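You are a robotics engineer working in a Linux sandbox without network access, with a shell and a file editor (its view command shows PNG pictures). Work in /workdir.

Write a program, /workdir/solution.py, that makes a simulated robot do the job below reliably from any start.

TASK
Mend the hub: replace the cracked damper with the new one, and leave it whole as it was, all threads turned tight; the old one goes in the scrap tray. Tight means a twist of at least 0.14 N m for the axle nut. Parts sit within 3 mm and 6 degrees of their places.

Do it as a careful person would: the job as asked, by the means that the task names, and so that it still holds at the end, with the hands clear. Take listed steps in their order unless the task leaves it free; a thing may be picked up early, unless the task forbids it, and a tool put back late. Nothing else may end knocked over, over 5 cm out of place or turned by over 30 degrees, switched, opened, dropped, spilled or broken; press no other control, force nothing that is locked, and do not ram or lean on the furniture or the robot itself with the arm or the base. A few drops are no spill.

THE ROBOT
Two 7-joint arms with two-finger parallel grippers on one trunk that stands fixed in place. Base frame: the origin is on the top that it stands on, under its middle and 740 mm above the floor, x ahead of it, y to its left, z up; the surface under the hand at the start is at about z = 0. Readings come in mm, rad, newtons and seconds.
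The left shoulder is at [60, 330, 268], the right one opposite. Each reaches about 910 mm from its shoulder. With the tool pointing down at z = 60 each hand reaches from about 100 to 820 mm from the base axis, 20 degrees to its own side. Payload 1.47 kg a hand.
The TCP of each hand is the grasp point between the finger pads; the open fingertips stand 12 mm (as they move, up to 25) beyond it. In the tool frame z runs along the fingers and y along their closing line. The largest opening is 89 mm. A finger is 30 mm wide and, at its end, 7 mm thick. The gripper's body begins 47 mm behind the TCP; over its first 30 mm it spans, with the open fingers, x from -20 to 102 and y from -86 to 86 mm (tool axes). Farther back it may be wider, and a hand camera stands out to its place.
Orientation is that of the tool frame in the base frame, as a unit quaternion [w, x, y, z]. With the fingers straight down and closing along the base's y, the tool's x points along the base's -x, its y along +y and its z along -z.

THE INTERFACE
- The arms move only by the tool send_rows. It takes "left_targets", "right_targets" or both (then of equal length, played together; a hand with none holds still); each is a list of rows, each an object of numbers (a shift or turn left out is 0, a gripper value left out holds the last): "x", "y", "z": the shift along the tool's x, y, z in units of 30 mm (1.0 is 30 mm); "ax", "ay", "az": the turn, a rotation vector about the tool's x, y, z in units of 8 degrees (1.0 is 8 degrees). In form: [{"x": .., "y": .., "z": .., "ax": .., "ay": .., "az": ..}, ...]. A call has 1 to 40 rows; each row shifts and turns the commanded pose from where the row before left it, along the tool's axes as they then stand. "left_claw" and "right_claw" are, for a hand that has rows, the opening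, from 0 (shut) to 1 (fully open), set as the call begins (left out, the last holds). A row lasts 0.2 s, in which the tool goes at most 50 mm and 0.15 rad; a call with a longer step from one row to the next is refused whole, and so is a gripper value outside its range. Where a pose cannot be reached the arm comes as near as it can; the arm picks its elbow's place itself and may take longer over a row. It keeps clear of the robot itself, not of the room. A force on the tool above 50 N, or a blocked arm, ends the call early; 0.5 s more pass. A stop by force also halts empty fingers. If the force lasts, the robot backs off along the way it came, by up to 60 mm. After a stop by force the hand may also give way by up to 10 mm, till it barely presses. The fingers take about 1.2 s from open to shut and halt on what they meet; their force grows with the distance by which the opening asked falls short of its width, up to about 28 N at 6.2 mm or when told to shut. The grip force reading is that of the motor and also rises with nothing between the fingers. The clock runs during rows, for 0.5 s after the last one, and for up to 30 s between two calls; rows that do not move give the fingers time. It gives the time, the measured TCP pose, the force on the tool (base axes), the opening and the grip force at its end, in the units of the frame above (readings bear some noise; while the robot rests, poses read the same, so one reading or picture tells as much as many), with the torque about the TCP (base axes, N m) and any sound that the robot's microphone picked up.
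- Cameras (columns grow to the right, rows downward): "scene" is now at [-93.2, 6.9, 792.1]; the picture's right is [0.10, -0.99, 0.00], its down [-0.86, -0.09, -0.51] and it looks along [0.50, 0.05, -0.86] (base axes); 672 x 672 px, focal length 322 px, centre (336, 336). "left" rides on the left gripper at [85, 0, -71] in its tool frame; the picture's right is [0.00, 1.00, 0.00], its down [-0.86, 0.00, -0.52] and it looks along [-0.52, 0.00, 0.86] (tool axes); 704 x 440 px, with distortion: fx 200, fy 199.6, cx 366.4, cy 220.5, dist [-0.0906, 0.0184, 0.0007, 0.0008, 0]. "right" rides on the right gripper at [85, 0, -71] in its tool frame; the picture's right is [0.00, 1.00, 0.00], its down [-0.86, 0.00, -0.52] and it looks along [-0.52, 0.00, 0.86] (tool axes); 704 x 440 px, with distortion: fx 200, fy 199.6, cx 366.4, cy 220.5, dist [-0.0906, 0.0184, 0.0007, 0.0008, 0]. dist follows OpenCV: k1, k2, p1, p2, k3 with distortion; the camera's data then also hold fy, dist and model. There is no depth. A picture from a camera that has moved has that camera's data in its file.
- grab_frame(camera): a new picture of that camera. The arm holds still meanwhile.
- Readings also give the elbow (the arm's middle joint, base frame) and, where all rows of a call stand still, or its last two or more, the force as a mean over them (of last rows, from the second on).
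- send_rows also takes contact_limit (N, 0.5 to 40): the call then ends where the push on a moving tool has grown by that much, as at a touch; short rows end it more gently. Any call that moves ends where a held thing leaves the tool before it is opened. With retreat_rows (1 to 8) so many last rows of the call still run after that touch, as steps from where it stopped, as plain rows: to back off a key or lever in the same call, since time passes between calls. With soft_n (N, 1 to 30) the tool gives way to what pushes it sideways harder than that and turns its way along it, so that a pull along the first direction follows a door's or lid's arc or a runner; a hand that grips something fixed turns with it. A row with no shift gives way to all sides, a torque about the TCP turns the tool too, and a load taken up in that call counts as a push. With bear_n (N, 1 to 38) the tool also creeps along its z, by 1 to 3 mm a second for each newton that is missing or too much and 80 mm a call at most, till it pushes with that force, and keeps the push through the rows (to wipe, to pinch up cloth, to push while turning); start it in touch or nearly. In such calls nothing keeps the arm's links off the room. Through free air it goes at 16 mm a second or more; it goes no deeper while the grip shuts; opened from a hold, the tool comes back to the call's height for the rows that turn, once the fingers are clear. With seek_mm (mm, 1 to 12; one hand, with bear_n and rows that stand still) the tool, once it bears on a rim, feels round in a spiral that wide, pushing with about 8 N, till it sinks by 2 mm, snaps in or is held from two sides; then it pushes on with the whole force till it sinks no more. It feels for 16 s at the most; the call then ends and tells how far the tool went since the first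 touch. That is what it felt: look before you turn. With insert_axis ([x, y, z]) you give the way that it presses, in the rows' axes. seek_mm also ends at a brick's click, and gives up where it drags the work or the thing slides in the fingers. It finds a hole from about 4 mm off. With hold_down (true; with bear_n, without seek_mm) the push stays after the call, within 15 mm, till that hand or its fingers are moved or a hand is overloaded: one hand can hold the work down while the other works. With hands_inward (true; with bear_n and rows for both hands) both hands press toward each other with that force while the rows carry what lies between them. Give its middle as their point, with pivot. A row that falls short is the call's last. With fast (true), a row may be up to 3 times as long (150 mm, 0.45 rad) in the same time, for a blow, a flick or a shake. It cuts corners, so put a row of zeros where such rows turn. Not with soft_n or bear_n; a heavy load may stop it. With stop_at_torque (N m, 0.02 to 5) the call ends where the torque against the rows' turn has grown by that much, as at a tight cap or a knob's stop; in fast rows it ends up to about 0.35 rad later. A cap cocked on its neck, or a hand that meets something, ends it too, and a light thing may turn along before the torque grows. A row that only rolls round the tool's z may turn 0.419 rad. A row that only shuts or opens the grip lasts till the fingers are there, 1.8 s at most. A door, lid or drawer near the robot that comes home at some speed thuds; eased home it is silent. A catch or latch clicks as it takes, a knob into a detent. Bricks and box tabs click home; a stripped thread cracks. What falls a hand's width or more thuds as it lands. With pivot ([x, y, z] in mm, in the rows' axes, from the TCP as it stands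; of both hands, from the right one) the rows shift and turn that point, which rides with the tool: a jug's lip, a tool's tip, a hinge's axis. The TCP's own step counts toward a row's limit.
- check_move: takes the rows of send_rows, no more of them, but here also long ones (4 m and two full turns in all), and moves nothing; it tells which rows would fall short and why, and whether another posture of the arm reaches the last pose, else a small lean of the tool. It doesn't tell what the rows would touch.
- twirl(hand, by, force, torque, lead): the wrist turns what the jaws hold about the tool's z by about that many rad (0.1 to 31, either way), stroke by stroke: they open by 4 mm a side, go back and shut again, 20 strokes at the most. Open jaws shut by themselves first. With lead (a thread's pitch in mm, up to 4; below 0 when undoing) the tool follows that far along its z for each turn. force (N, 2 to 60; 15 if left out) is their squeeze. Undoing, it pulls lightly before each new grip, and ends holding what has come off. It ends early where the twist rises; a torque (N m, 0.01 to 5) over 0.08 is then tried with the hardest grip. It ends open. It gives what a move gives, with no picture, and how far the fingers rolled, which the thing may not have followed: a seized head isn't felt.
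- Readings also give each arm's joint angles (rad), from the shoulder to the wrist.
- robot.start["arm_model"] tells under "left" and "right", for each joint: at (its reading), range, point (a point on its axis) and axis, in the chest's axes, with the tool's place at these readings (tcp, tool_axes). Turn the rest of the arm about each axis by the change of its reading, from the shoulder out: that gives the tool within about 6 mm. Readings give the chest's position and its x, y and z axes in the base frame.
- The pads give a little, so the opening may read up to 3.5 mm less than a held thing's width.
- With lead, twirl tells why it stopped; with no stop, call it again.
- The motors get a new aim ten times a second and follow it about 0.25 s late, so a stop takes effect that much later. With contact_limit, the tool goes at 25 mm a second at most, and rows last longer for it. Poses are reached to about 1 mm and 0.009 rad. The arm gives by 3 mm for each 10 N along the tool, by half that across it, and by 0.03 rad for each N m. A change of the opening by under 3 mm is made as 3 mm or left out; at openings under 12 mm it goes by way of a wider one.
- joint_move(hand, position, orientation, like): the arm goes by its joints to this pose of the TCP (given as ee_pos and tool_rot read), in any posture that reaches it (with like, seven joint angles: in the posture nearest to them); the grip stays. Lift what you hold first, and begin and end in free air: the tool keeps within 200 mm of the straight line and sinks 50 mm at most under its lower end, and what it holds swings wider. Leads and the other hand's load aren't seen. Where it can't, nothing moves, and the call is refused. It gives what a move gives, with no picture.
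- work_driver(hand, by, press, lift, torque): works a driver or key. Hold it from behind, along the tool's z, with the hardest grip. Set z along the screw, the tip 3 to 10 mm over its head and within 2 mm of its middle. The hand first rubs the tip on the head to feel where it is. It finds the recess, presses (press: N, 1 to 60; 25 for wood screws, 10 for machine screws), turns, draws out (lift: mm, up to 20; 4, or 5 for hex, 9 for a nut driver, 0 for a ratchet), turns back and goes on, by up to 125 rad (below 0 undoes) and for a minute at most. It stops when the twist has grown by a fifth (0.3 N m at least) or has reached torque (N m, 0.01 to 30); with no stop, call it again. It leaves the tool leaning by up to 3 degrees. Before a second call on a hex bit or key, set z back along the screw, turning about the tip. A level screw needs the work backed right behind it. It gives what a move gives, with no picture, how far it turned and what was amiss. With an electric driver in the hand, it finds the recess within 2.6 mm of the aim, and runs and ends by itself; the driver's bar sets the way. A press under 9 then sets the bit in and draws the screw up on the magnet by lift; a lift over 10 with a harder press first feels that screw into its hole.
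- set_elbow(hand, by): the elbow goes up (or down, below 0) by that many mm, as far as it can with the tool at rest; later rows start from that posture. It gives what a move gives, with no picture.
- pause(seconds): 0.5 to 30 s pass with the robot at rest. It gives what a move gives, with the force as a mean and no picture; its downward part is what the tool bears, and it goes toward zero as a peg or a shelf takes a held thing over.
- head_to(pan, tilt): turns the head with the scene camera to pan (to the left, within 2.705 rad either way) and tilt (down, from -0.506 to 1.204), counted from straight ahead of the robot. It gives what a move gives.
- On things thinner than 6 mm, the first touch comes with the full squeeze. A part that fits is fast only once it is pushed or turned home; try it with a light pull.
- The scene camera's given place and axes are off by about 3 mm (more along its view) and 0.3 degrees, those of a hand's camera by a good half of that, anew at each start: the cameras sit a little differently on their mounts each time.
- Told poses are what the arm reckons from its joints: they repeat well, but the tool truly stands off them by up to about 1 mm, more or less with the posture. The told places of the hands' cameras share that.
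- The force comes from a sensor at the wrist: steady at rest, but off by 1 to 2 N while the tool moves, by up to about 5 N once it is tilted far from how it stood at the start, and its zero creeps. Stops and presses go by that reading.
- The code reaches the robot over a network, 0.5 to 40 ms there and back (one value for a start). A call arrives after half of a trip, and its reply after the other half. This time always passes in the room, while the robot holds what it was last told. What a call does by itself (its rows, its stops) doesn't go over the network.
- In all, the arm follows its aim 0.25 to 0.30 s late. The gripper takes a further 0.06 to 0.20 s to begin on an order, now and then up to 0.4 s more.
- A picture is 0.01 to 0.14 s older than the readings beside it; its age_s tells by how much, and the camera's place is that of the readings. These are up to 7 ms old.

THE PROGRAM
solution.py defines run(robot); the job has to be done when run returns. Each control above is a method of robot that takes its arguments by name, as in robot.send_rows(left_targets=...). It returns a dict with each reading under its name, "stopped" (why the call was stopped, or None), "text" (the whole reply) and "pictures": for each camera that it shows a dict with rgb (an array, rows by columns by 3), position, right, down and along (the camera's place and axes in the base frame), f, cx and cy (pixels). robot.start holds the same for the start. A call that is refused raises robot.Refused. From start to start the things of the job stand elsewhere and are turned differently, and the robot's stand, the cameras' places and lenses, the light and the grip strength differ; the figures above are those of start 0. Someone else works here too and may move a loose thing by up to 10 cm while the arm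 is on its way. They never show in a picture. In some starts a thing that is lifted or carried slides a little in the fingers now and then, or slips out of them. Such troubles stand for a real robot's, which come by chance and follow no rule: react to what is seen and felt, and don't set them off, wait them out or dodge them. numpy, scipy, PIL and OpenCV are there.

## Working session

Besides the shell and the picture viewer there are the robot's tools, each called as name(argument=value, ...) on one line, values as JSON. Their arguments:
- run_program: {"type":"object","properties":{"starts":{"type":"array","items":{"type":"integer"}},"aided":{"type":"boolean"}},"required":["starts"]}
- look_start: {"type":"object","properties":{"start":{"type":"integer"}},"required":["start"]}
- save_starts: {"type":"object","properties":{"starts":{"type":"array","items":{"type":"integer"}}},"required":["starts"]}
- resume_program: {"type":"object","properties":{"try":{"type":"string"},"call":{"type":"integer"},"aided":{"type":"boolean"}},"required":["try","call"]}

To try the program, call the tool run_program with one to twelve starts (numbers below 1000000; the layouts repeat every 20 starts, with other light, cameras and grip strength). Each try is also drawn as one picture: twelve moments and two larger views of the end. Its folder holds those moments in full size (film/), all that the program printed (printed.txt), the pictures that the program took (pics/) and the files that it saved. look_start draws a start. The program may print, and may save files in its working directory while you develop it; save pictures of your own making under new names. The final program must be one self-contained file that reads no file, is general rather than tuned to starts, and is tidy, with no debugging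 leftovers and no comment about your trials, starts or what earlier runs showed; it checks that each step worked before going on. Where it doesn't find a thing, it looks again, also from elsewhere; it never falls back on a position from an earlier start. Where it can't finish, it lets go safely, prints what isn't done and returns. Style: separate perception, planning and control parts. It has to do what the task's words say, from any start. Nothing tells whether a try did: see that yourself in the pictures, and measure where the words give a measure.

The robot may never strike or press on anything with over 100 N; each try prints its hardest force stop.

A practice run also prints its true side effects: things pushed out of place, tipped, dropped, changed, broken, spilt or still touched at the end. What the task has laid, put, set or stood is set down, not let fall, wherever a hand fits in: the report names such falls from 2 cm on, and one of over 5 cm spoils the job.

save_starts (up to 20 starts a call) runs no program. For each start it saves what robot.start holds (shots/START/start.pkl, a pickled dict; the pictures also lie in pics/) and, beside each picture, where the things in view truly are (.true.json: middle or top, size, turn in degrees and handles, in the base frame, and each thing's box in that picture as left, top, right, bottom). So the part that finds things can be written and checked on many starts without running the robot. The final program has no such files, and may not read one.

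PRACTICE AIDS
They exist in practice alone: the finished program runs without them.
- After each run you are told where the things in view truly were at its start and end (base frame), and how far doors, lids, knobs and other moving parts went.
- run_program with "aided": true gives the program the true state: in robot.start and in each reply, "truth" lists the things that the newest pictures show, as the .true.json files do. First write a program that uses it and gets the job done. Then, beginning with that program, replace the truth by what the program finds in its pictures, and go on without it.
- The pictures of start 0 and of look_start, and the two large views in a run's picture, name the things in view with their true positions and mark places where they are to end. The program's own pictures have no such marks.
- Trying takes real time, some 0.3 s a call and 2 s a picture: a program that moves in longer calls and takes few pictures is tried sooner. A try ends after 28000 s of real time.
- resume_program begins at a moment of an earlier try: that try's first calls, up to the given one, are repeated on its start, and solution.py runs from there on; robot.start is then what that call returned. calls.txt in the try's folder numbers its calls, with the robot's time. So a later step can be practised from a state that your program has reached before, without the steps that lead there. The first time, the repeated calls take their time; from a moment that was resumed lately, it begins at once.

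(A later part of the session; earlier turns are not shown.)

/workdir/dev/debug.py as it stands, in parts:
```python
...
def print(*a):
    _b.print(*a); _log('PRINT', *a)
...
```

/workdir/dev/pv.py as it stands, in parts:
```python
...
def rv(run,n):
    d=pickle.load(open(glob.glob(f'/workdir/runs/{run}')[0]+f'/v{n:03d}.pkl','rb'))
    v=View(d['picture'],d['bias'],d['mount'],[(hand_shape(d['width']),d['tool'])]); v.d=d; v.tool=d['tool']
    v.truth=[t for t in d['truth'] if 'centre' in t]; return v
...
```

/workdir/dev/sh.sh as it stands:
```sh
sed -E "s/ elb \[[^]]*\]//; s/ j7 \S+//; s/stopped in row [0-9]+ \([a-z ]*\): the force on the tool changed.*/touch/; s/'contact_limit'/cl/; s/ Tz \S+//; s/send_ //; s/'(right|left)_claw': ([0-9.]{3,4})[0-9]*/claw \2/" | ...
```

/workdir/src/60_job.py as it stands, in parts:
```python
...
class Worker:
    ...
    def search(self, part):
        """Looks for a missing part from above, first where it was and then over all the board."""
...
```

```bash
cd /workdir && grep -n "=====" runs/018_start3/log.txt; awk '/===== put the cracked/{f=1} f' runs/018_start3/log.txt | head -60 | sh dev/sh.sh 220; echo; awk '/===== refit and/{f=1} f' runs/018_start12/log.txt | head -60 | sh dev/sh.sh 220
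```

```text
1:[0] ===== find the hub
33:[54] ===== take off the axle nut
73:[271] ===== take off the washer
98:[296] ===== take off the collar
123:[319] ===== take off the sprocket carrier
147:[344] ===== find the cracked damper
154:[352] ===== put the cracked damper in the tray
[352] ===== put the cracked damper in the tray
[352] saved state at call 106 step 6
[356]    . l 14  (320.3,400.8,330.5 h-44.7 t0.3) F [0.0, 0.1, -0.2] w 88.8  
[358]    . set_e r 0 {'by': 200} (322.2,-400.7,329.7 h45.3 t0.2) F [1.0, 0.1, -0.6] w 64.0  ['right hand out of reach, approached as far as the arm can: row 1']
[360]    . r 8 {claw 1.0} (235.0,-70.4,224.3 h59.9 t0.4) F [0.5, 0.2, -0.1] w 88.8  
[360] look 30 right (233.6,-69.5,224.2 h59.9 t0.4)
[360] find new damper near (253.6,-34.6,12.0 h0.0 t0.0) 220 -> (266.7,-70.2,12.1 h-115.6 t0.0) m 0.61 tint [ 0.05 -0.03] TRUE 267,-70,12 h-116 t0
[369]    . set_e r 0 {'by': 200} (235.8,-70.6,224.6 h59.9 t0.1) F [0.3, -0.2, 0.1] w 88.8  ['right hand out of reach, approached as far as the arm can: row 1']
[372]    . r 8  (321.2,-401.1,331.2 h44.8 t0.3) F [0.1, 0.0, -0.2] w 88.8  
[373]    . set_e l 0 {'by': 200} (320.6,400.3,330.3 h-44.8 t0.1) F [0.0, 0.4, -0.3] w 88.8  ['left hand out of reach, approached as far as the arm can: row 1']
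[376]    . l 8 {claw 1.0} (282.2,110.2,226.1 h-60.4 t0.4) F [0.0, 0.3, -0.3] w 88.8  
[376] look 31 left (282.2,110.2,225.9 h-60.4 t0.4)
[376] find scrap tray near (303.7,75.4,12.0 h0.0 t0.0) 220 -> (321.3,126.5,12.0 h-0.1 t0.0) m 0.82 tint [0.78 0.  ] TRUE 322,125,12 h-90 t0
[376] plan (205.8,-233.0,88.0 h-134.8 t0.0) ('left', '(195.9,-242.9,122.3 h45.2 t0.0)', 70.0, 2.11)
[383]    . set_e l 0 {'by': 200} (282.2,109.9,226.0 h-60.4 t0.4) F [0.0, 0.2, -0.3] w 88.8  ['left hand out of reach, approached as far as the arm can: row 1']
[387]    . l 17 {claw 0.91} (196.6,-242.8,165.8 h45.2 t0.6) F [0.0, 0.1, 0.0] w 80.8  
[387] look 32 left (196.6,-242.8,165.6 h45.2 t0.6)
[387] hub False (234.0,-204.9,0.0 h0.1 t0.0) m 0.72 [([234.0, -205.0], -90.0)]
[387] confirm cracked damper near (205.7,-233.2,88.0 h-134.9 t0.0) -> (205.7,-233.2,88.0 h-135.1 t0.0) m 0.57 tint [0.19 0.17] TRUE 206,-234,88 h-135 t0
[388]    . l 1  (196.9,-242.3,157.6 h45.2 t0.2) F [-0.6, 0.2, 0.1] w 80.8  
[388] look 33 left (196.9,-242.3,157.4 h45.2 t0.2)
[388] hub False (233.9,-204.9,0.0 h0.1 t0.0) m 0.74 [([234.0, -205.0], -90.0)]
[388] confirm cracked damper near (205.6,-233.3,88.0 h-135.1 t0.0) -> (205.5,-233.3,88.1 h-135.2 t0.0) m 0.52 tint [0.19 0.18] TRUE 206,-234,88 h-135 t0
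[390]    . l 8 {cl: 6} (196.7,-242.8,121.2 h44.7 t0.1) F [0.1, 0.2, -0.2] w 80.8  
[392]    . l 1 {claw 0.0} (196.6,-242.7,122.0 h44.7 t0.2) F [0.0, 1.1, 2.4] w 70.0  
[395]    . l 5  (195.8,-243.4,157.9 h44.7 t0.2) F [0.2, 0.2, -0.7] w 70.0  
[401]    . l 28  (320.7,139.3,90.8 h-89.8 t0.3) F [0.1, 0.3, -0.5] w 70.0  
[401] look 34 left (320.7,139.3,90.6 h-89.8 t0.3)
[401] held cracked damper exp (320.8,126.3,56.9 h90.3 t0.1) -> (320.5,127.7,56.8 h90.7 t5.1) m 0.71 TRUE 321,126,57 h91 t0
[401] find scrap tray near (321.3,126.5,12.0 h-0.1 t0.0) 30 -> (320.3,123.4,12.2 h0.7 t0.0) m 0.66 tint [1.09 0.04] TRUE 322,125,12 h-90 t0
[403]    . l 1  (319.7,138.2,79.8 h-89.8 t5.3) F [-0.1, 0.1, -0.7] w 70.0  
[406]    . l 13 {cl: 4.0} (320.1,138.0,49.2 h-89.8 t5.3) F [0.1, 0.1, -0.5] w 70.0 STOP touch
[407]    . l 1 {claw 0.91} (320.2,138.0,49.2 h-89.8 t5.3) F [0.0, 0.0, -0.2] w 80.8  
[408]    . l 3  (320.0,143.2,94.2 h-89.8 t5.3) F [0.1, 0.1, -0.4] w 80.8  
[408] look 35 left (320.0,143.2,94.0 h-89.8 t5.3)
[408] find cracked damper near (320.3,123.4,16.2 h90.7 t0.0) 30 -> None  TRUE 321,124,16 h91 t0
[408] PRINT Trying again: the cracked damper does not lie as it was put.
[412]    . l 10 {claw 1.0} (191.6,-131.8,225.0 h-59.8 t0.2) F [-0.2, 0.1, -0.1] w 88.8  
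[412] look 36 left (191.6,-131.8,224.8 h-59.8 t0.2)
[412] hub False (233.4,-204.9,0.0 h-0.1 t0.0) m 0.70 [([234.0, -205.0], -90.0)]
[412] saved state at call 132 step 6
[414]    . l 8 {claw 1.0} (285.4,143.7,225.6 h-29.9 t0.4) F [0.3, 0.1, -0.3] w 88.8  
[414] look 37 left (285.4,143.7,225.4 h-29.9 t0.4)
[414] find cracked damper near (320.3,123.4,12.0 h0.0 t0.0) 220 -> None  TRUE 321,124,16 h91 t0
[426]    . l 2 {claw 1.0} (358.5,115.0,226.0 h-30.0 t0.4) F [0.1, 0.2, -0.4] w 88.8  
[426] look 38 left (358.5,115.0,225.8 h-30.0 t0.4)
[426] find cracked damper near (393.8,95.3,12.0 h0.0 t0.0) 220 -> None  TRUE 321,124,16 h91 t0
[438]    . l 4 {claw 1.0} (193.5,130.7,225.6 h-59.8 t0.3) F [0.0, 0.0, -0.2] w 88.8  
[438] look 39 left (193.5,130.7,225.4 h-59.8 t0.3)
[438] find cracked damper near (213.8,95.5,12.0 h0.0 t0.0) 220 -> (321.5,126.3,12.1 h90.7 t0.0) m 0.63 tint [0.2  0.16] TRUE 321,124,16 h91 t0
[438] plan (321.5,126.3,12.1 h90.7 t0.0) ('left', '(321.3,140.3,46.4 h-89.3 t0.0)', 70.0, 0.51)
[449]    . set_e l 0 {'by': 200} (193.5,130.6,225.4 h-59.7 t0.1) F [0.2, 0.1, -0.4] w 88.8  ['left hand out of reach, approached as far as the arm can: row 1']
[450]    . l 6 {claw 0.91} (321.1,139.8,91.5 h-89.4 t0.5) F [0.3, -0.1, -0.4] w 80.8  
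[450] look 40 left (321.1,139.8,91.3 h-89.4 t0.5)
[450] find cracked damper near (321.5,126.3,12.1 h90.7 t0.0) 30 -> (319.9,124.7,12.4 h90.5 t0.0) m 0.59 tint [0.22 0.14] TRUE 321,124,16 h91 t0
[452]    . l 1  (320.0,138.0,84.5 h-89.4 t0.3) F [0.2, 0.1, -0.4] w 80.8  
[452] look 41 left (320.0,138.0,84.3 h-89.4 t0.3)
[452] find cracked damper near (319.9,124.7,12.4 h90.5 t0.0) 30 -> (320.1,125.2,12.7 h90.2 t0.0) m 0.65 tint [0.22 0.14] TRUE 321,124,16 h91 t0
[456]    . l 8 {cl: 6} (320.5,138.3,47.3 h-89.8 t0.3) F [0.0, 0.2, -0.3] w 80.8  
[458]    . l 1 {claw 0.0} (320.6,138.4,48.2 h-89.8 t0.3) F [-1.1, 0.8, 2.5] w 70.0  

[520] ===== refit and tighten the axle nut
[520] saved state at call 192 step 11
[520] plan (395.1,-148.5,12.0 h-29.7 t0.0) ('left', '(395.1,-148.5,39.7 h-149.7 t0.0)', 19.0, 1.18)
[522]    . r 8  (319.6,-400.0,328.5 h45.0 t0.3) F [0.1, -0.3, -0.4] w 40.2  
[524]    . set_e l 0 {'by': 200} (321.8,399.3,330.9 h-44.9 t0.4) F [0.0, -0.3, 0.1] w 81.2  ['left hand out of reach, approached as far as the arm can: row 1']
[528]    . l 19 {claw 0.40} (395.2,-148.5,85.5 h-149.6 t0.1) F [0.3, -0.4, -0.1] w 35.7  
[528] look 53 left (395.2,-148.5,85.7 h-149.6 t0.1)
[528] find axle nut near (395.1,-148.5,12.0 h-29.7 t0.0) 30 -> (394.5,-149.0,12.0 h-29.8 t0.0) m 0.78 tint [0.19 0.62] TRUE 395,-148,12 h90 t0
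[529]    . l 1  (395.2,-149.0,76.4 h-149.6 t0.1) F [0.2, -0.4, -0.1] w 35.7  
[529] look 54 left (395.2,-149.0,76.6 h-149.6 t0.1)
[529] find axle nut near (394.5,-149.0,12.0 h-29.8 t0.0) 30 -> (395.0,-148.8,12.0 h-29.9 t0.0) m 0.77 tint [0.2  0.63] TRUE 395,-148,12 h90 t0
[532]    . l 8 {cl: 6} (394.9,-149.4,40.0 h-150.1 t0.1) F [0.1, -0.3, 0.1] w 35.7  
[533]    . l 1 {claw 0.0} (394.9,-149.4,40.2 h-150.1 t0.1) F [0.0, -0.1, 0.4] w 19.2  
[534]    . l 3  (394.6,-149.2,57.2 h-150.1 t0.1) F [0.1, -0.3, -0.3] w 19.2  
[536]    . l 13  (394.8,-148.1,184.8 h-150.1 t0.1) F [0.1, -0.7, -0.3] w 0.0 STOP stopped in row 5 (left hand): the held thing left the tool; the commanded pose is now the  
[537]    . l 1 {claw 0.40} (394.9,-148.2,185.2 h-150.1 t0.2) F [0.2, -0.1, -0.1] w 36.0  
[537] PRINT Trying again: the axle nut slipped out of the fingers.
[541]    . l 16 {claw 1.0} (192.0,-31.9,224.6 h-60.1 t0.2) F [0.2, -0.3, 0.1] w 88.9  
[541] look 55 left (192.0,-31.9,224.8 h-60.1 t0.2)
[541] hub True (234.6,-105.8,0.0 h-0.1 t0.0) m 0.75 [([234.0, -105.0], -90.0)]
[541] saved state at call 205 step 11
[544]    . l 12  (320.2,400.8,328.9 h-45.0 t0.5) F [0.3, -0.2, 0.1] w 88.9  
[546]    . set_e r 0 {'by': 200} (319.9,-399.6,328.2 h45.0 t0.4) F [0.4, -0.4, -0.4] w 40.2  ['right hand out of reach, approached as far as the arm can: row 1']
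[547]    . r 6 {claw 1.0} (359.9,-167.4,224.6 h30.1 t0.2) F [0.7, -0.3, -0.2] w 88.5  
[547] look 56 right (360.1,-168.1,224.7 h30.1 t0.2)
[547] find axle nut near (395.2,-148.1,12.0 h0.0 t0.0) 220 -> None  TRUE 337,-84,12 h-69 t90
[550]    . r 2 {claw 1.0} (358.4,-245.8,224.6 h30.1 t0.2) F [0.6, -0.2, -0.7] w 88.5  
[550] look 57 right (358.6,-246.5,224.7 h30.1 t0.2)
[550] find axle nut near (393.7,-225.9,12.0 h0.0 t0.0) 220 -> (336.3,-82.0,12.0 h10.9 t0.0) m 0.60 tint [0.11 0.39] TRUE 337,-84,12 h-69 t90
[550] plan (336.3,-82.0,12.0 h10.9 t0.0) None
[550] plan (336.3,-82.0,12.0 h10.9 t0.0) ('right', '(342.6,-80.8,43.3 h10.9 t15.0)', 19.0, 2.56)
[557]    . r 11 {claw 0.42} (353.4,-77.9,86.8 h10.8 t15.3) F [0.6, -0.3, -0.6] w 38.5  
[557] look 58 right (353.6,-78.6,86.9 h10.8 t15.3)
[557] find axle nut near (336.3,-82.0,12.0 h10.9 t0.0) 30 -> (334.7,-84.8,12.0 h-13.2 t0.0) m 0.47 tint [0.09 0.48] TRUE 337,-84,12 h-69 t90
[557] plan (334.7,-84.8,12.0 h-13.2 t0.0) None
[557] plan (334.7,-84.8,12.0 h-13.2 t0.0) ('right', '(341.0,-86.3,43.3 h-13.2 t15.0)', 19.0, 3.69)
[564]    . r 16 {claw 0.42} (352.4,-88.6,86.4 h-13.2 t15.0) F [0.9, -0.2, -0.4] w 38.5  
[564] look 59 right (352.6,-89.3,86.5 h-13.2 t15.0)
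[564] find axle nut near (334.7,-84.8,12.0 h-13.2 t0.0) 30 -> (327.2,-82.4,12.0 h-17.5 t0.0) m 0.44 tint [0.16 0.56] TRUE 337,-84,12 h-69 t90
[565]    . r 1  (342.2,-87.0,78.6 h-17.2 t14.7) F [0.7, 0.0, -0.2] w 38.5  
[565] look 60 right (342.4,-87.7,78.7 h-17.2 t14.7)
[565] find axle nut near (327.2,-82.4,12.0 h-17.5 t0.0) 30 -> (330.7,-80.4,12.0 h-24.7 t0.0) m 0.48 tint [0.14 0.53] TRUE 337,-84,12 h-69 t90
[565] plan (330.7,-80.4,12.0 h-24.7 t0.0) None
[565] plan (330.7,-80.4,12.0 h-24.7 t0.0) None
[565] PRINT Stopped: there is no room to take the axle nut. Not done: refit and tighten the axle nut.
[571]    . r 15  (318.7,-400.0,330.2 h44.9 t0.3) F [0.4, -0.4, -0.6] w 38.5  
[572]    . set_e l 0 {'by': 200} (320.5,400.2,329.5 h-45.1 t0.1) F [0.3, -0.4, -0.2] w 88.9  ['left hand out of reach, approached as far as the arm can: row 1']
[573]    . l 2  (320.5,400.2,329.6 h-45.1 t0.0) F [0.2, -0.3, -0.2] w 88.9  
[573] real seconds 734
```

```bash
cd /workdir && grep -h "tint" runs/013_*/log.txt runs/018_*/log.txt | head -3; for d in runs/013_* runs/018_*; do python3 - "$d" <<'E'
import sys,re,collections,numpy as np
d=collections.defaultdict(list); side=''
for l in open(sys.argv[1]+'/log.txt'):
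    m=re.search(r'look \d+ (\w+)',l)
    if m: side=m[1][0]
    m=re.search(r'(?:find|confirm) (.*?) near.*tint \[\s*(\S+)\s+(\S+?)\s*\]',l)
    if m: d[m[1].split()[0 if 'damper' in m[1] else -1][:4]+'-'+side].append((float(m[2]),float(m[3])))
print(sys.argv[1][5:], ' '.join(f"{k}:{np.median(v,0)[0]:.2f},{np.median(v,0)[1]:.2f}" for k,v in sorted(d.items())))
E
done; grep set_e runs/018_start12/log.txt | cut -c1-150 | head -20
```

```text
[0] find sprocket carrier near (330.0,-78.5,92.0 h0.0 t0.0) 330 -> (283.9,-107.2,92.2 h0.1 t0.0) m 0.70 tint [0.11 0.06] TRUE 284,-105,92 h-90 t0
[49] confirm axle nut near (284.3,-105.7,167.5 h-0.1 t0.0) -> (284.3,-105.8,167.5 h-27.7 t0.0) m 0.52 tint [0.32 0.72] TRUE 284,-105,167 h-90 t0
[51] confirm axle nut near (284.3,-105.8,167.5 h-27.7 t0.0) -> (284.4,-105.8,167.5 h-27.3 t0.0) m 0.47 tint [0.31 0.77] TRUE 284,-105,167 h-90 t0
013_start0 carr-r:0.15,0.10 coll-r:0.14,0.11 crac-l:0.30,0.30 new-l:0.07,0.03 new-r:0.13,0.07 nut-r:0.31,0.72 rest-r:0.29,0.29 tray-l:0.93,0.10 wash-r:0.24,0.63
013_start1 carr-r:0.10,0.04 coll-r:0.08,0.04 crac-l:0.24,0.21 new-l:0.05,-0.01 nut-r:0.26,0.68 rest-r:0.22,0.21 tray-l:0.81,0.02 wash-r:0.20,0.56
013_start10 carr-r:0.03,0.04 coll-r:0.06,0.07 nut-r:0.21,0.65 rest-r:0.19,0.23 wash-r:0.14,0.55
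013_start11 carr-r:0.01,0.01 coll-r:0.01,0.01 crac-l:0.20,0.21 new-l:-0.01,-0.07 new-r:-0.01,-0.01 nut-r:0.18,0.62 rest-r:0.17,0.19 tray-l:0.83,0.01 wash-r:0.10,0.53
013_start2 carr-l:0.11,0.08 carr-r:0.10,0.08 coll-r:0.08,0.07 crac-l:0.28,0.32 new-l:0.05,0.00 nut-r:0.28,0.70 rest-r:0.26,0.27 tray-l:0.96,0.11 wash-r:0.21,0.60
013_start3 carr-r:0.07,0.02 coll-r:0.06,0.00 crac-l:0.23,0.17 new-l:0.02,-0.04 nut-r:0.24,0.66 rest-r:0.22,0.21 tray-l:0.81,0.00 wash-r:0.17,0.55
013_start4 carr-r:0.08,0.05 coll-r:0.07,0.05 crac-l:0.30,0.29 new-l:0.12,0.06 nut-r:0.25,0.70 rest-r:0.22,0.24 tray-l:0.91,0.10 wash-r:0.20,0.61
013_start5 carr-r:0.09,0.13 coll-r:0.10,0.15 crac-l:0.27,0.33 new-l:0.01,0.05 new-r:0.07,0.09 nut-r:0.27,0.75 rest-r:0.23,0.32 tray-l:0.89,0.13 wash-r:0.17,0.64
013_start6 carr-r:0.06,0.08 coll-r:0.07,0.10 crac-l:0.22,0.29 new-l:0.00,0.03 nut-r:0.19,0.64 rest-r:0.20,0.26 tray-l:0.86,0.09 wash-r:0.13,0.56
013_start7 carr-r:0.04,0.03 coll-r:0.04,0.04 crac-l:0.17,0.22 new-l:-0.05,-0.03 nut-r:0.20,0.65 rest-r:0.18,0.22 tray-l:0.76,0.03 wash-r:0.12,0.54
013_start8 carr-r:0.04,0.05 coll-r:0.05,0.08 crac-l:0.26,0.27 new-l:0.02,-0.02 nut-r:0.21,0.69 rest-r:0.20,0.28 tray-l:0.88,0.05 wash-r:0.14,0.58
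013_start9 carr-r:0.04,0.06 coll-r:0.04,0.04 crac-l:0.23,0.26 new-l:0.02,-0.02 new-r:0.04,0.03 nut-r:0.21,0.69 rest-r:0.21,0.29 tray-l:0.87,0.08 wash-r:0.12,0.55
018_start12 carr-r:0.10,0.09 coll-r:0.10,0.09 crac-r:0.25,0.29 new-l:0.08,0.04 nut-l:0.25,0.69 nut-r:0.12,0.51 rest-r:0.26,0.29 tray-l:0.87,0.08 tray-r:1.12,0.11 wash-r:0.23,0.61
018_start3 carr-r:0.08,0.04 coll-r:0.10,0.06 crac-l:0.22,0.14 crac-r:0.19,0.17 new-r:0.05,-0.03 nut-r:0.26,0.69 rest-r:0.23,0.22 tray-l:1.06,0.04 wash-r:0.19,0.58
[4]    . set_e r 0 {'by': 200} (400.5,-231.1,332.6 h-179.9 t0.1) F [-0.3, 0.2, 0.2] Tz 0.0 w 88.9 j7 -2.6 elb [21, -424, 548]  ['right hand out of rea
[31]    . set_e r 0 {'by': 200} (319.6,-400.5,329.5 h44.9 t0.3) F [0.0, 0.1, 0.2] Tz -0.01 w 88.9 j7 -0.9 elb [-97, -329, 521]  ['right hand out of re
[35]    . set_e r 0 {'by': 200} (234.8,-106.0,299.5 h52.2 t0.2) F [-0.2, 0.3, 0.0] Tz 0.01 w 88.9 j7 -0.1 elb [-43, -430, 529]  ['right hand out of re
[48]    . set_e r 0 {'by': 200} (233.7,-105.3,215.5 h-57.6 t0.1) F [0.0, -0.2, -0.1] Tz 0.0 w 88.9 j7 1.7 elb [-74, -393, 526]  ['right hand out of re
[56]    . set_e l 0 {'by': 200} (320.6,400.0,329.9 h-45.2 t0.2) F [-0.1, 0.1, -0.1] Tz 0.0 w 88.9 j7 -1.0 elb [-96, 324, 522]  ['left hand out of reac
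[274]    . set_e l 0 {'by': 200} (394.8,-148.4,85.5 h-150.0 t0.1) F [0.1, 0.0, 0.1] Tz 0.01 w 36.4 j7 -1.5 elb [201, 191, 490]  ['left hand out of rea
[280]    . set_e r 0 {'by': 200} (319.1,-398.9,330.0 h44.7 t0.1) F [0.2, 0.2, -0.6] Tz 0.02 w 88.9 j7 -0.8 elb [-102, -378, 513]  ['right hand out of 
[289]    . set_e r 0 {'by': 200} (233.7,-104.4,217.0 h30.1 t0.1) F [0.3, 0.0, -0.3] Tz 0.01 w 27.6 j7 0.3 elb [-36, -427, 533]  ['right hand out of re
[302]    . set_e r 0 {'by': 200} (280.9,-434.3,85.4 h-0.1 t0.1) F [0.3, 0.2, -0.3] Tz 0.0 w 40.2 j7 -0.2 elb [-70, -345, 536]  ['right hand out of rea
[337]    . set_e r 0 {'by': 200} (233.4,-103.7,259.9 h-0.6 t0.1) F [0.4, 0.0, -7.2] Tz 0.0 w 47.2 j7 0.8 elb [-65, -409, 526]  ['right hand out of rea
[355]    . set_e l 0 {'by': 200} (189.6,-30.5,225.6 h-60.0 t0.3) F [0.1, 0.1, 0.1] Tz 0.0 w 88.9 j7 0.1 elb [34, 354, 564]  ['left hand out of reach, 
[376]    . set_e r 0 {'by': 200} (319.6,-398.9,330.3 h44.7 t0.1) F [0.6, 0.0, -0.2] Tz 0.0 w 64.0 j7 -0.8 elb [-101, -362, 516]  ['right hand out of r
[386]    . set_e r 0 {'by': 200} (195.1,-143.3,159.4 h45.0 t0.1) F [0.4, -0.1, -0.8] Tz 0.0 w 70.0 j7 -0.0 elb [-92, -442, 498]  ['right hand out of r
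[404]    . set_e l 0 {'by': 200} (320.3,398.6,330.7 h-45.2 t0.4) F [0.0, -0.1, 0.0] Tz 0.0 w 88.9 j7 -0.8 elb [-101, 366, 516]  ['left hand out of rea
[434]    . set_e r 0 {'by': 200} (319.8,-399.1,330.8 h45.0 t0.5) F [0.3, -0.3, -0.2] Tz 0.01 w 80.5 j7 -0.9 elb [-98, -352, 519]  ['right hand out of 
[465]    . set_e r 0 {'by': 200} (233.9,-105.8,203.7 h-0.2 t0.1) F [0.5, -0.2, -0.8] Tz 0.0 w 64.0 j7 0.7 elb [-73, -390, 527]  ['right hand out of re
[524]    . set_e l 0 {'by': 200} (321.8,399.3,330.9 h-44.9 t0.4) F [0.0, -0.3, 0.1] Tz 0.0 w 81.2 j7 -1.0 elb [-93, 319, 523]  ['left hand out of reac
[546]    . set_e r 0 {'by': 200} (319.9,-399.6,328.2 h45.0 t0.4) F [0.4, -0.4, -0.4] Tz -0.01 w 40.2 j7 -0.9 elb [-98, -340, 520]  ['right hand out of
[572]    . set_e l 0 {'by': 200} (320.5,400.2,329.5 h-45.1 t0.1) F [0.3, -0.4, -0.2] Tz 0.0 w 88.9 j7 -0.8 elb [-100, 376, 515]  ['left hand out of re
```

```bash
cd /workdir && cat > /tmp/a.py <<'E'
exec(open('/workdir/dev/pv.py').read())
ims=[]
for r,n in (('018_start3',35),('018_start3',34),('018_start12',56),('018_start12',58)):
    v=rv(r,n); ims.append(v.rgb.astype(np.uint8))
cv2.imwrite('/workdir/pics/m.png',np.vstack([np.hstack(ims[:2]),np.hstack(ims[2:])])[:,:,::-1])
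E
python3 /tmp/a.py
```

```text
(no output)
```

View /workdir/pics/m.png

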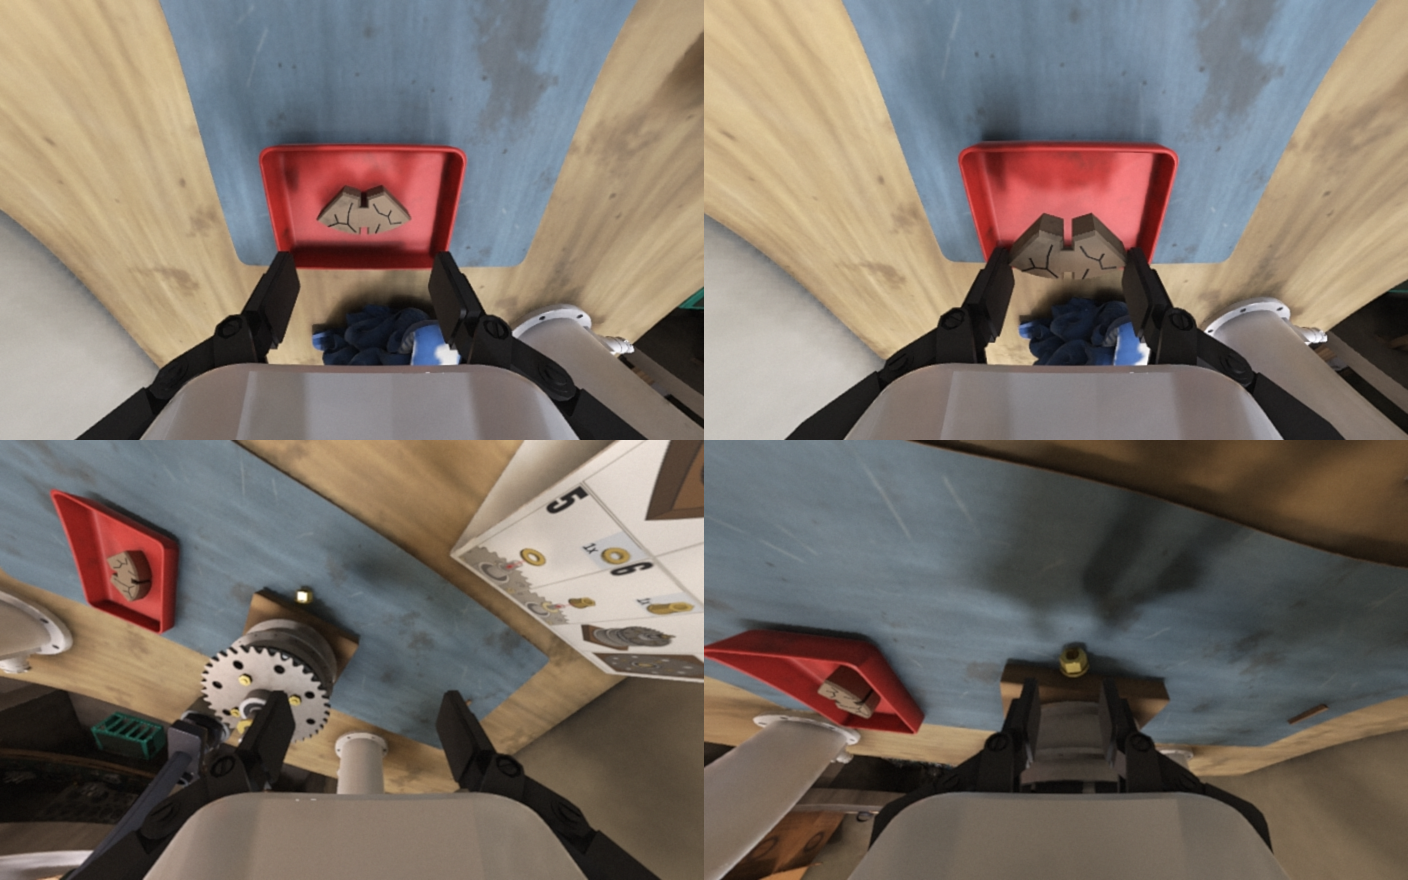

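```bash
cd /workdir && for s in 3 4 6 8; do grep -A9 "refit and tighten" runs/013_start$s/log.txt >/dev/null; grep "twirl" runs/013_start$s/log.txt | tail -4 | sed -E "s/\{.*lead': \S+\}//; s/ elb \[[^]]*\]//" | cut -c1-230; echo; done; cat dev/t17.py
```

```text
[244]    . twirl r 0  (234.3,-205.2,206.4 h-95.3 t0.2) F [0.6, 0.1, -0.7] Tz 0.0 w 19.2 j7 -3.0 STOP it has come off its thread and is still held ['fingers rolled: -3.665', 'strokes: 2', 'stopped: it has come off its thread and is
[563]    . twirl r 0  (235.2,-204.4,200.0 h-25.7 t0.8) F [0.3, 0.2, -0.4] Tz 0.01 w 29.3 j7 0.9  ['fingers rolled: 13.998', 'strokes: 6']
[619]    . twirl r 0  (235.4,-204.9,197.7 h-48.1 t0.6) F [0.2, 0.6, -0.2] Tz 0.0 w 29.3 j7 1.1  ['fingers rolled: 13.998', 'strokes: 6']
[672]    . twirl r 0  (235.0,-204.6,195.3 h35.7 t0.4) F [0.2, 0.0, 0.0] Tz 0.0 w 29.3 j7 -0.1 STOP the twist at the wrist rose to the torque asked for ['fingers rolled: 9.617', 'strokes: 6', 'stopped: the twist at the wrist rose t

[237]    . twirl r 0  (234.4,-205.1,208.0 h-96.2 t0.2) F [-0.1, -0.1, -0.1] Tz 0.0 w 19.2 j7 -3.0 STOP it has come off its thread and is still held ['fingers rolled: -3.665', 'strokes: 2', 'stopped: it has come off its thread and 
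[534]    . twirl r 0  (233.6,-205.0,199.4 h-21.9 t1.2) F [0.0, -0.3, -0.3] Tz -0.01 w 29.1 j7 0.8  ['fingers rolled: 13.998', 'strokes: 6']
[589]    . twirl r 0  (234.3,-205.0,196.6 h-44.5 t0.6) F [0.0, -0.3, -0.3] Tz -0.01 w 29.1 j7 1.1  ['fingers rolled: 13.998', 'strokes: 6']
[640]    . twirl r 0  (234.1,-205.0,194.6 h37.3 t0.5) F [0.2, -0.3, -0.6] Tz -0.02 w 29.4 j7 -0.1 STOP the twist at the wrist rose to the torque asked for ['fingers rolled: 9.652', 'strokes: 6', 'stopped: the twist at the wrist ro

[546]    . twirl r 0  (234.0,-104.9,200.2 h-23.5 t0.5) F [-0.3, 0.2, 0.1] Tz 0.0 w 29.6 j7 1.1  ['fingers rolled: 13.998', 'strokes: 6']
[601]    . twirl r 0  (234.2,-105.3,196.4 h-46.5 t0.6) F [-0.1, 0.0, 0.3] Tz 0.0 w 29.6 j7 1.4  ['fingers rolled: 13.998', 'strokes: 6']
[655]    . twirl r 0  (234.1,-104.8,194.0 h-68.7 t0.6) F [-0.1, 0.3, 0.3] Tz -0.01 w 29.6 j7 1.7  ['fingers rolled: 13.998', 'strokes: 6']
[676]    . twirl r 0  (234.2,-105.3,193.1 h-52.7 t0.3) F [-0.4, 0.1, -0.1] Tz 0.0 w 29.6 j7 1.5 STOP the twist at the wrist rose to the torque asked for ['fingers rolled: 2.81', 'strokes: 3', 'stopped: the twist at the wrist rose 

[231]    . twirl r 0  (233.9,-104.8,211.6 h-87.6 t0.3) F [0.1, 0.3, 0.2] Tz -0.02 w 19.1 j7 -3.0 STOP it has come off its thread and is still held ['fingers rolled: -2.793', 'strokes: 2', 'stopped: it has come off its thread and i
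[524]    . twirl r 0  (234.3,-105.2,200.0 h-21.6 t0.2) F [0.0, 0.1, 0.3] Tz -0.02 w 29.5 j7 1.0  ['fingers rolled: 13.998', 'strokes: 6']
[578]    . twirl r 0  (234.3,-104.7,196.7 h-43.6 t0.8) F [0.4, -0.1, 0.0] Tz -0.02 w 29.5 j7 1.3  ['fingers rolled: 13.998', 'strokes: 6']
[629]    . twirl r 0  (234.1,-104.7,193.8 h38.1 t0.4) F [0.4, 0.0, 0.2] Tz -0.02 w 29.5 j7 0.1 STOP the twist at the wrist rose to the torque asked for ['fingers rolled: 9.739', 'strokes: 6', 'stopped: the twist at the wrist rose 

import re,glob,sys,numpy as np
for run in sorted(glob.glob('/workdir/runs/'+sys.argv[1])):
    L=open(run+'/log.txt').read().split('\n'); out=[]
    for l in L:
        m=re.search(r'held (.*?) exp \((.*?),(.*?),(.*?) h.*-> \((.*?),(.*?),(.*?) h.*TRUE (-?\d+),(-?\d+),(-?\d+) h\S+ t(\d+)',l)
        if m:
            v=np.array([float(m.group(i)) for i in range(2,12)]); out.append(f"{m.group(1).split()[-1][:3]} {v[8]-v[2]:+.0f}/{v[5]-v[2]:+.1f}"+(f' t{v[9]:.0f}' if v[9]>1 else ''))
    print(run[-11:],' | '.join(out))
```

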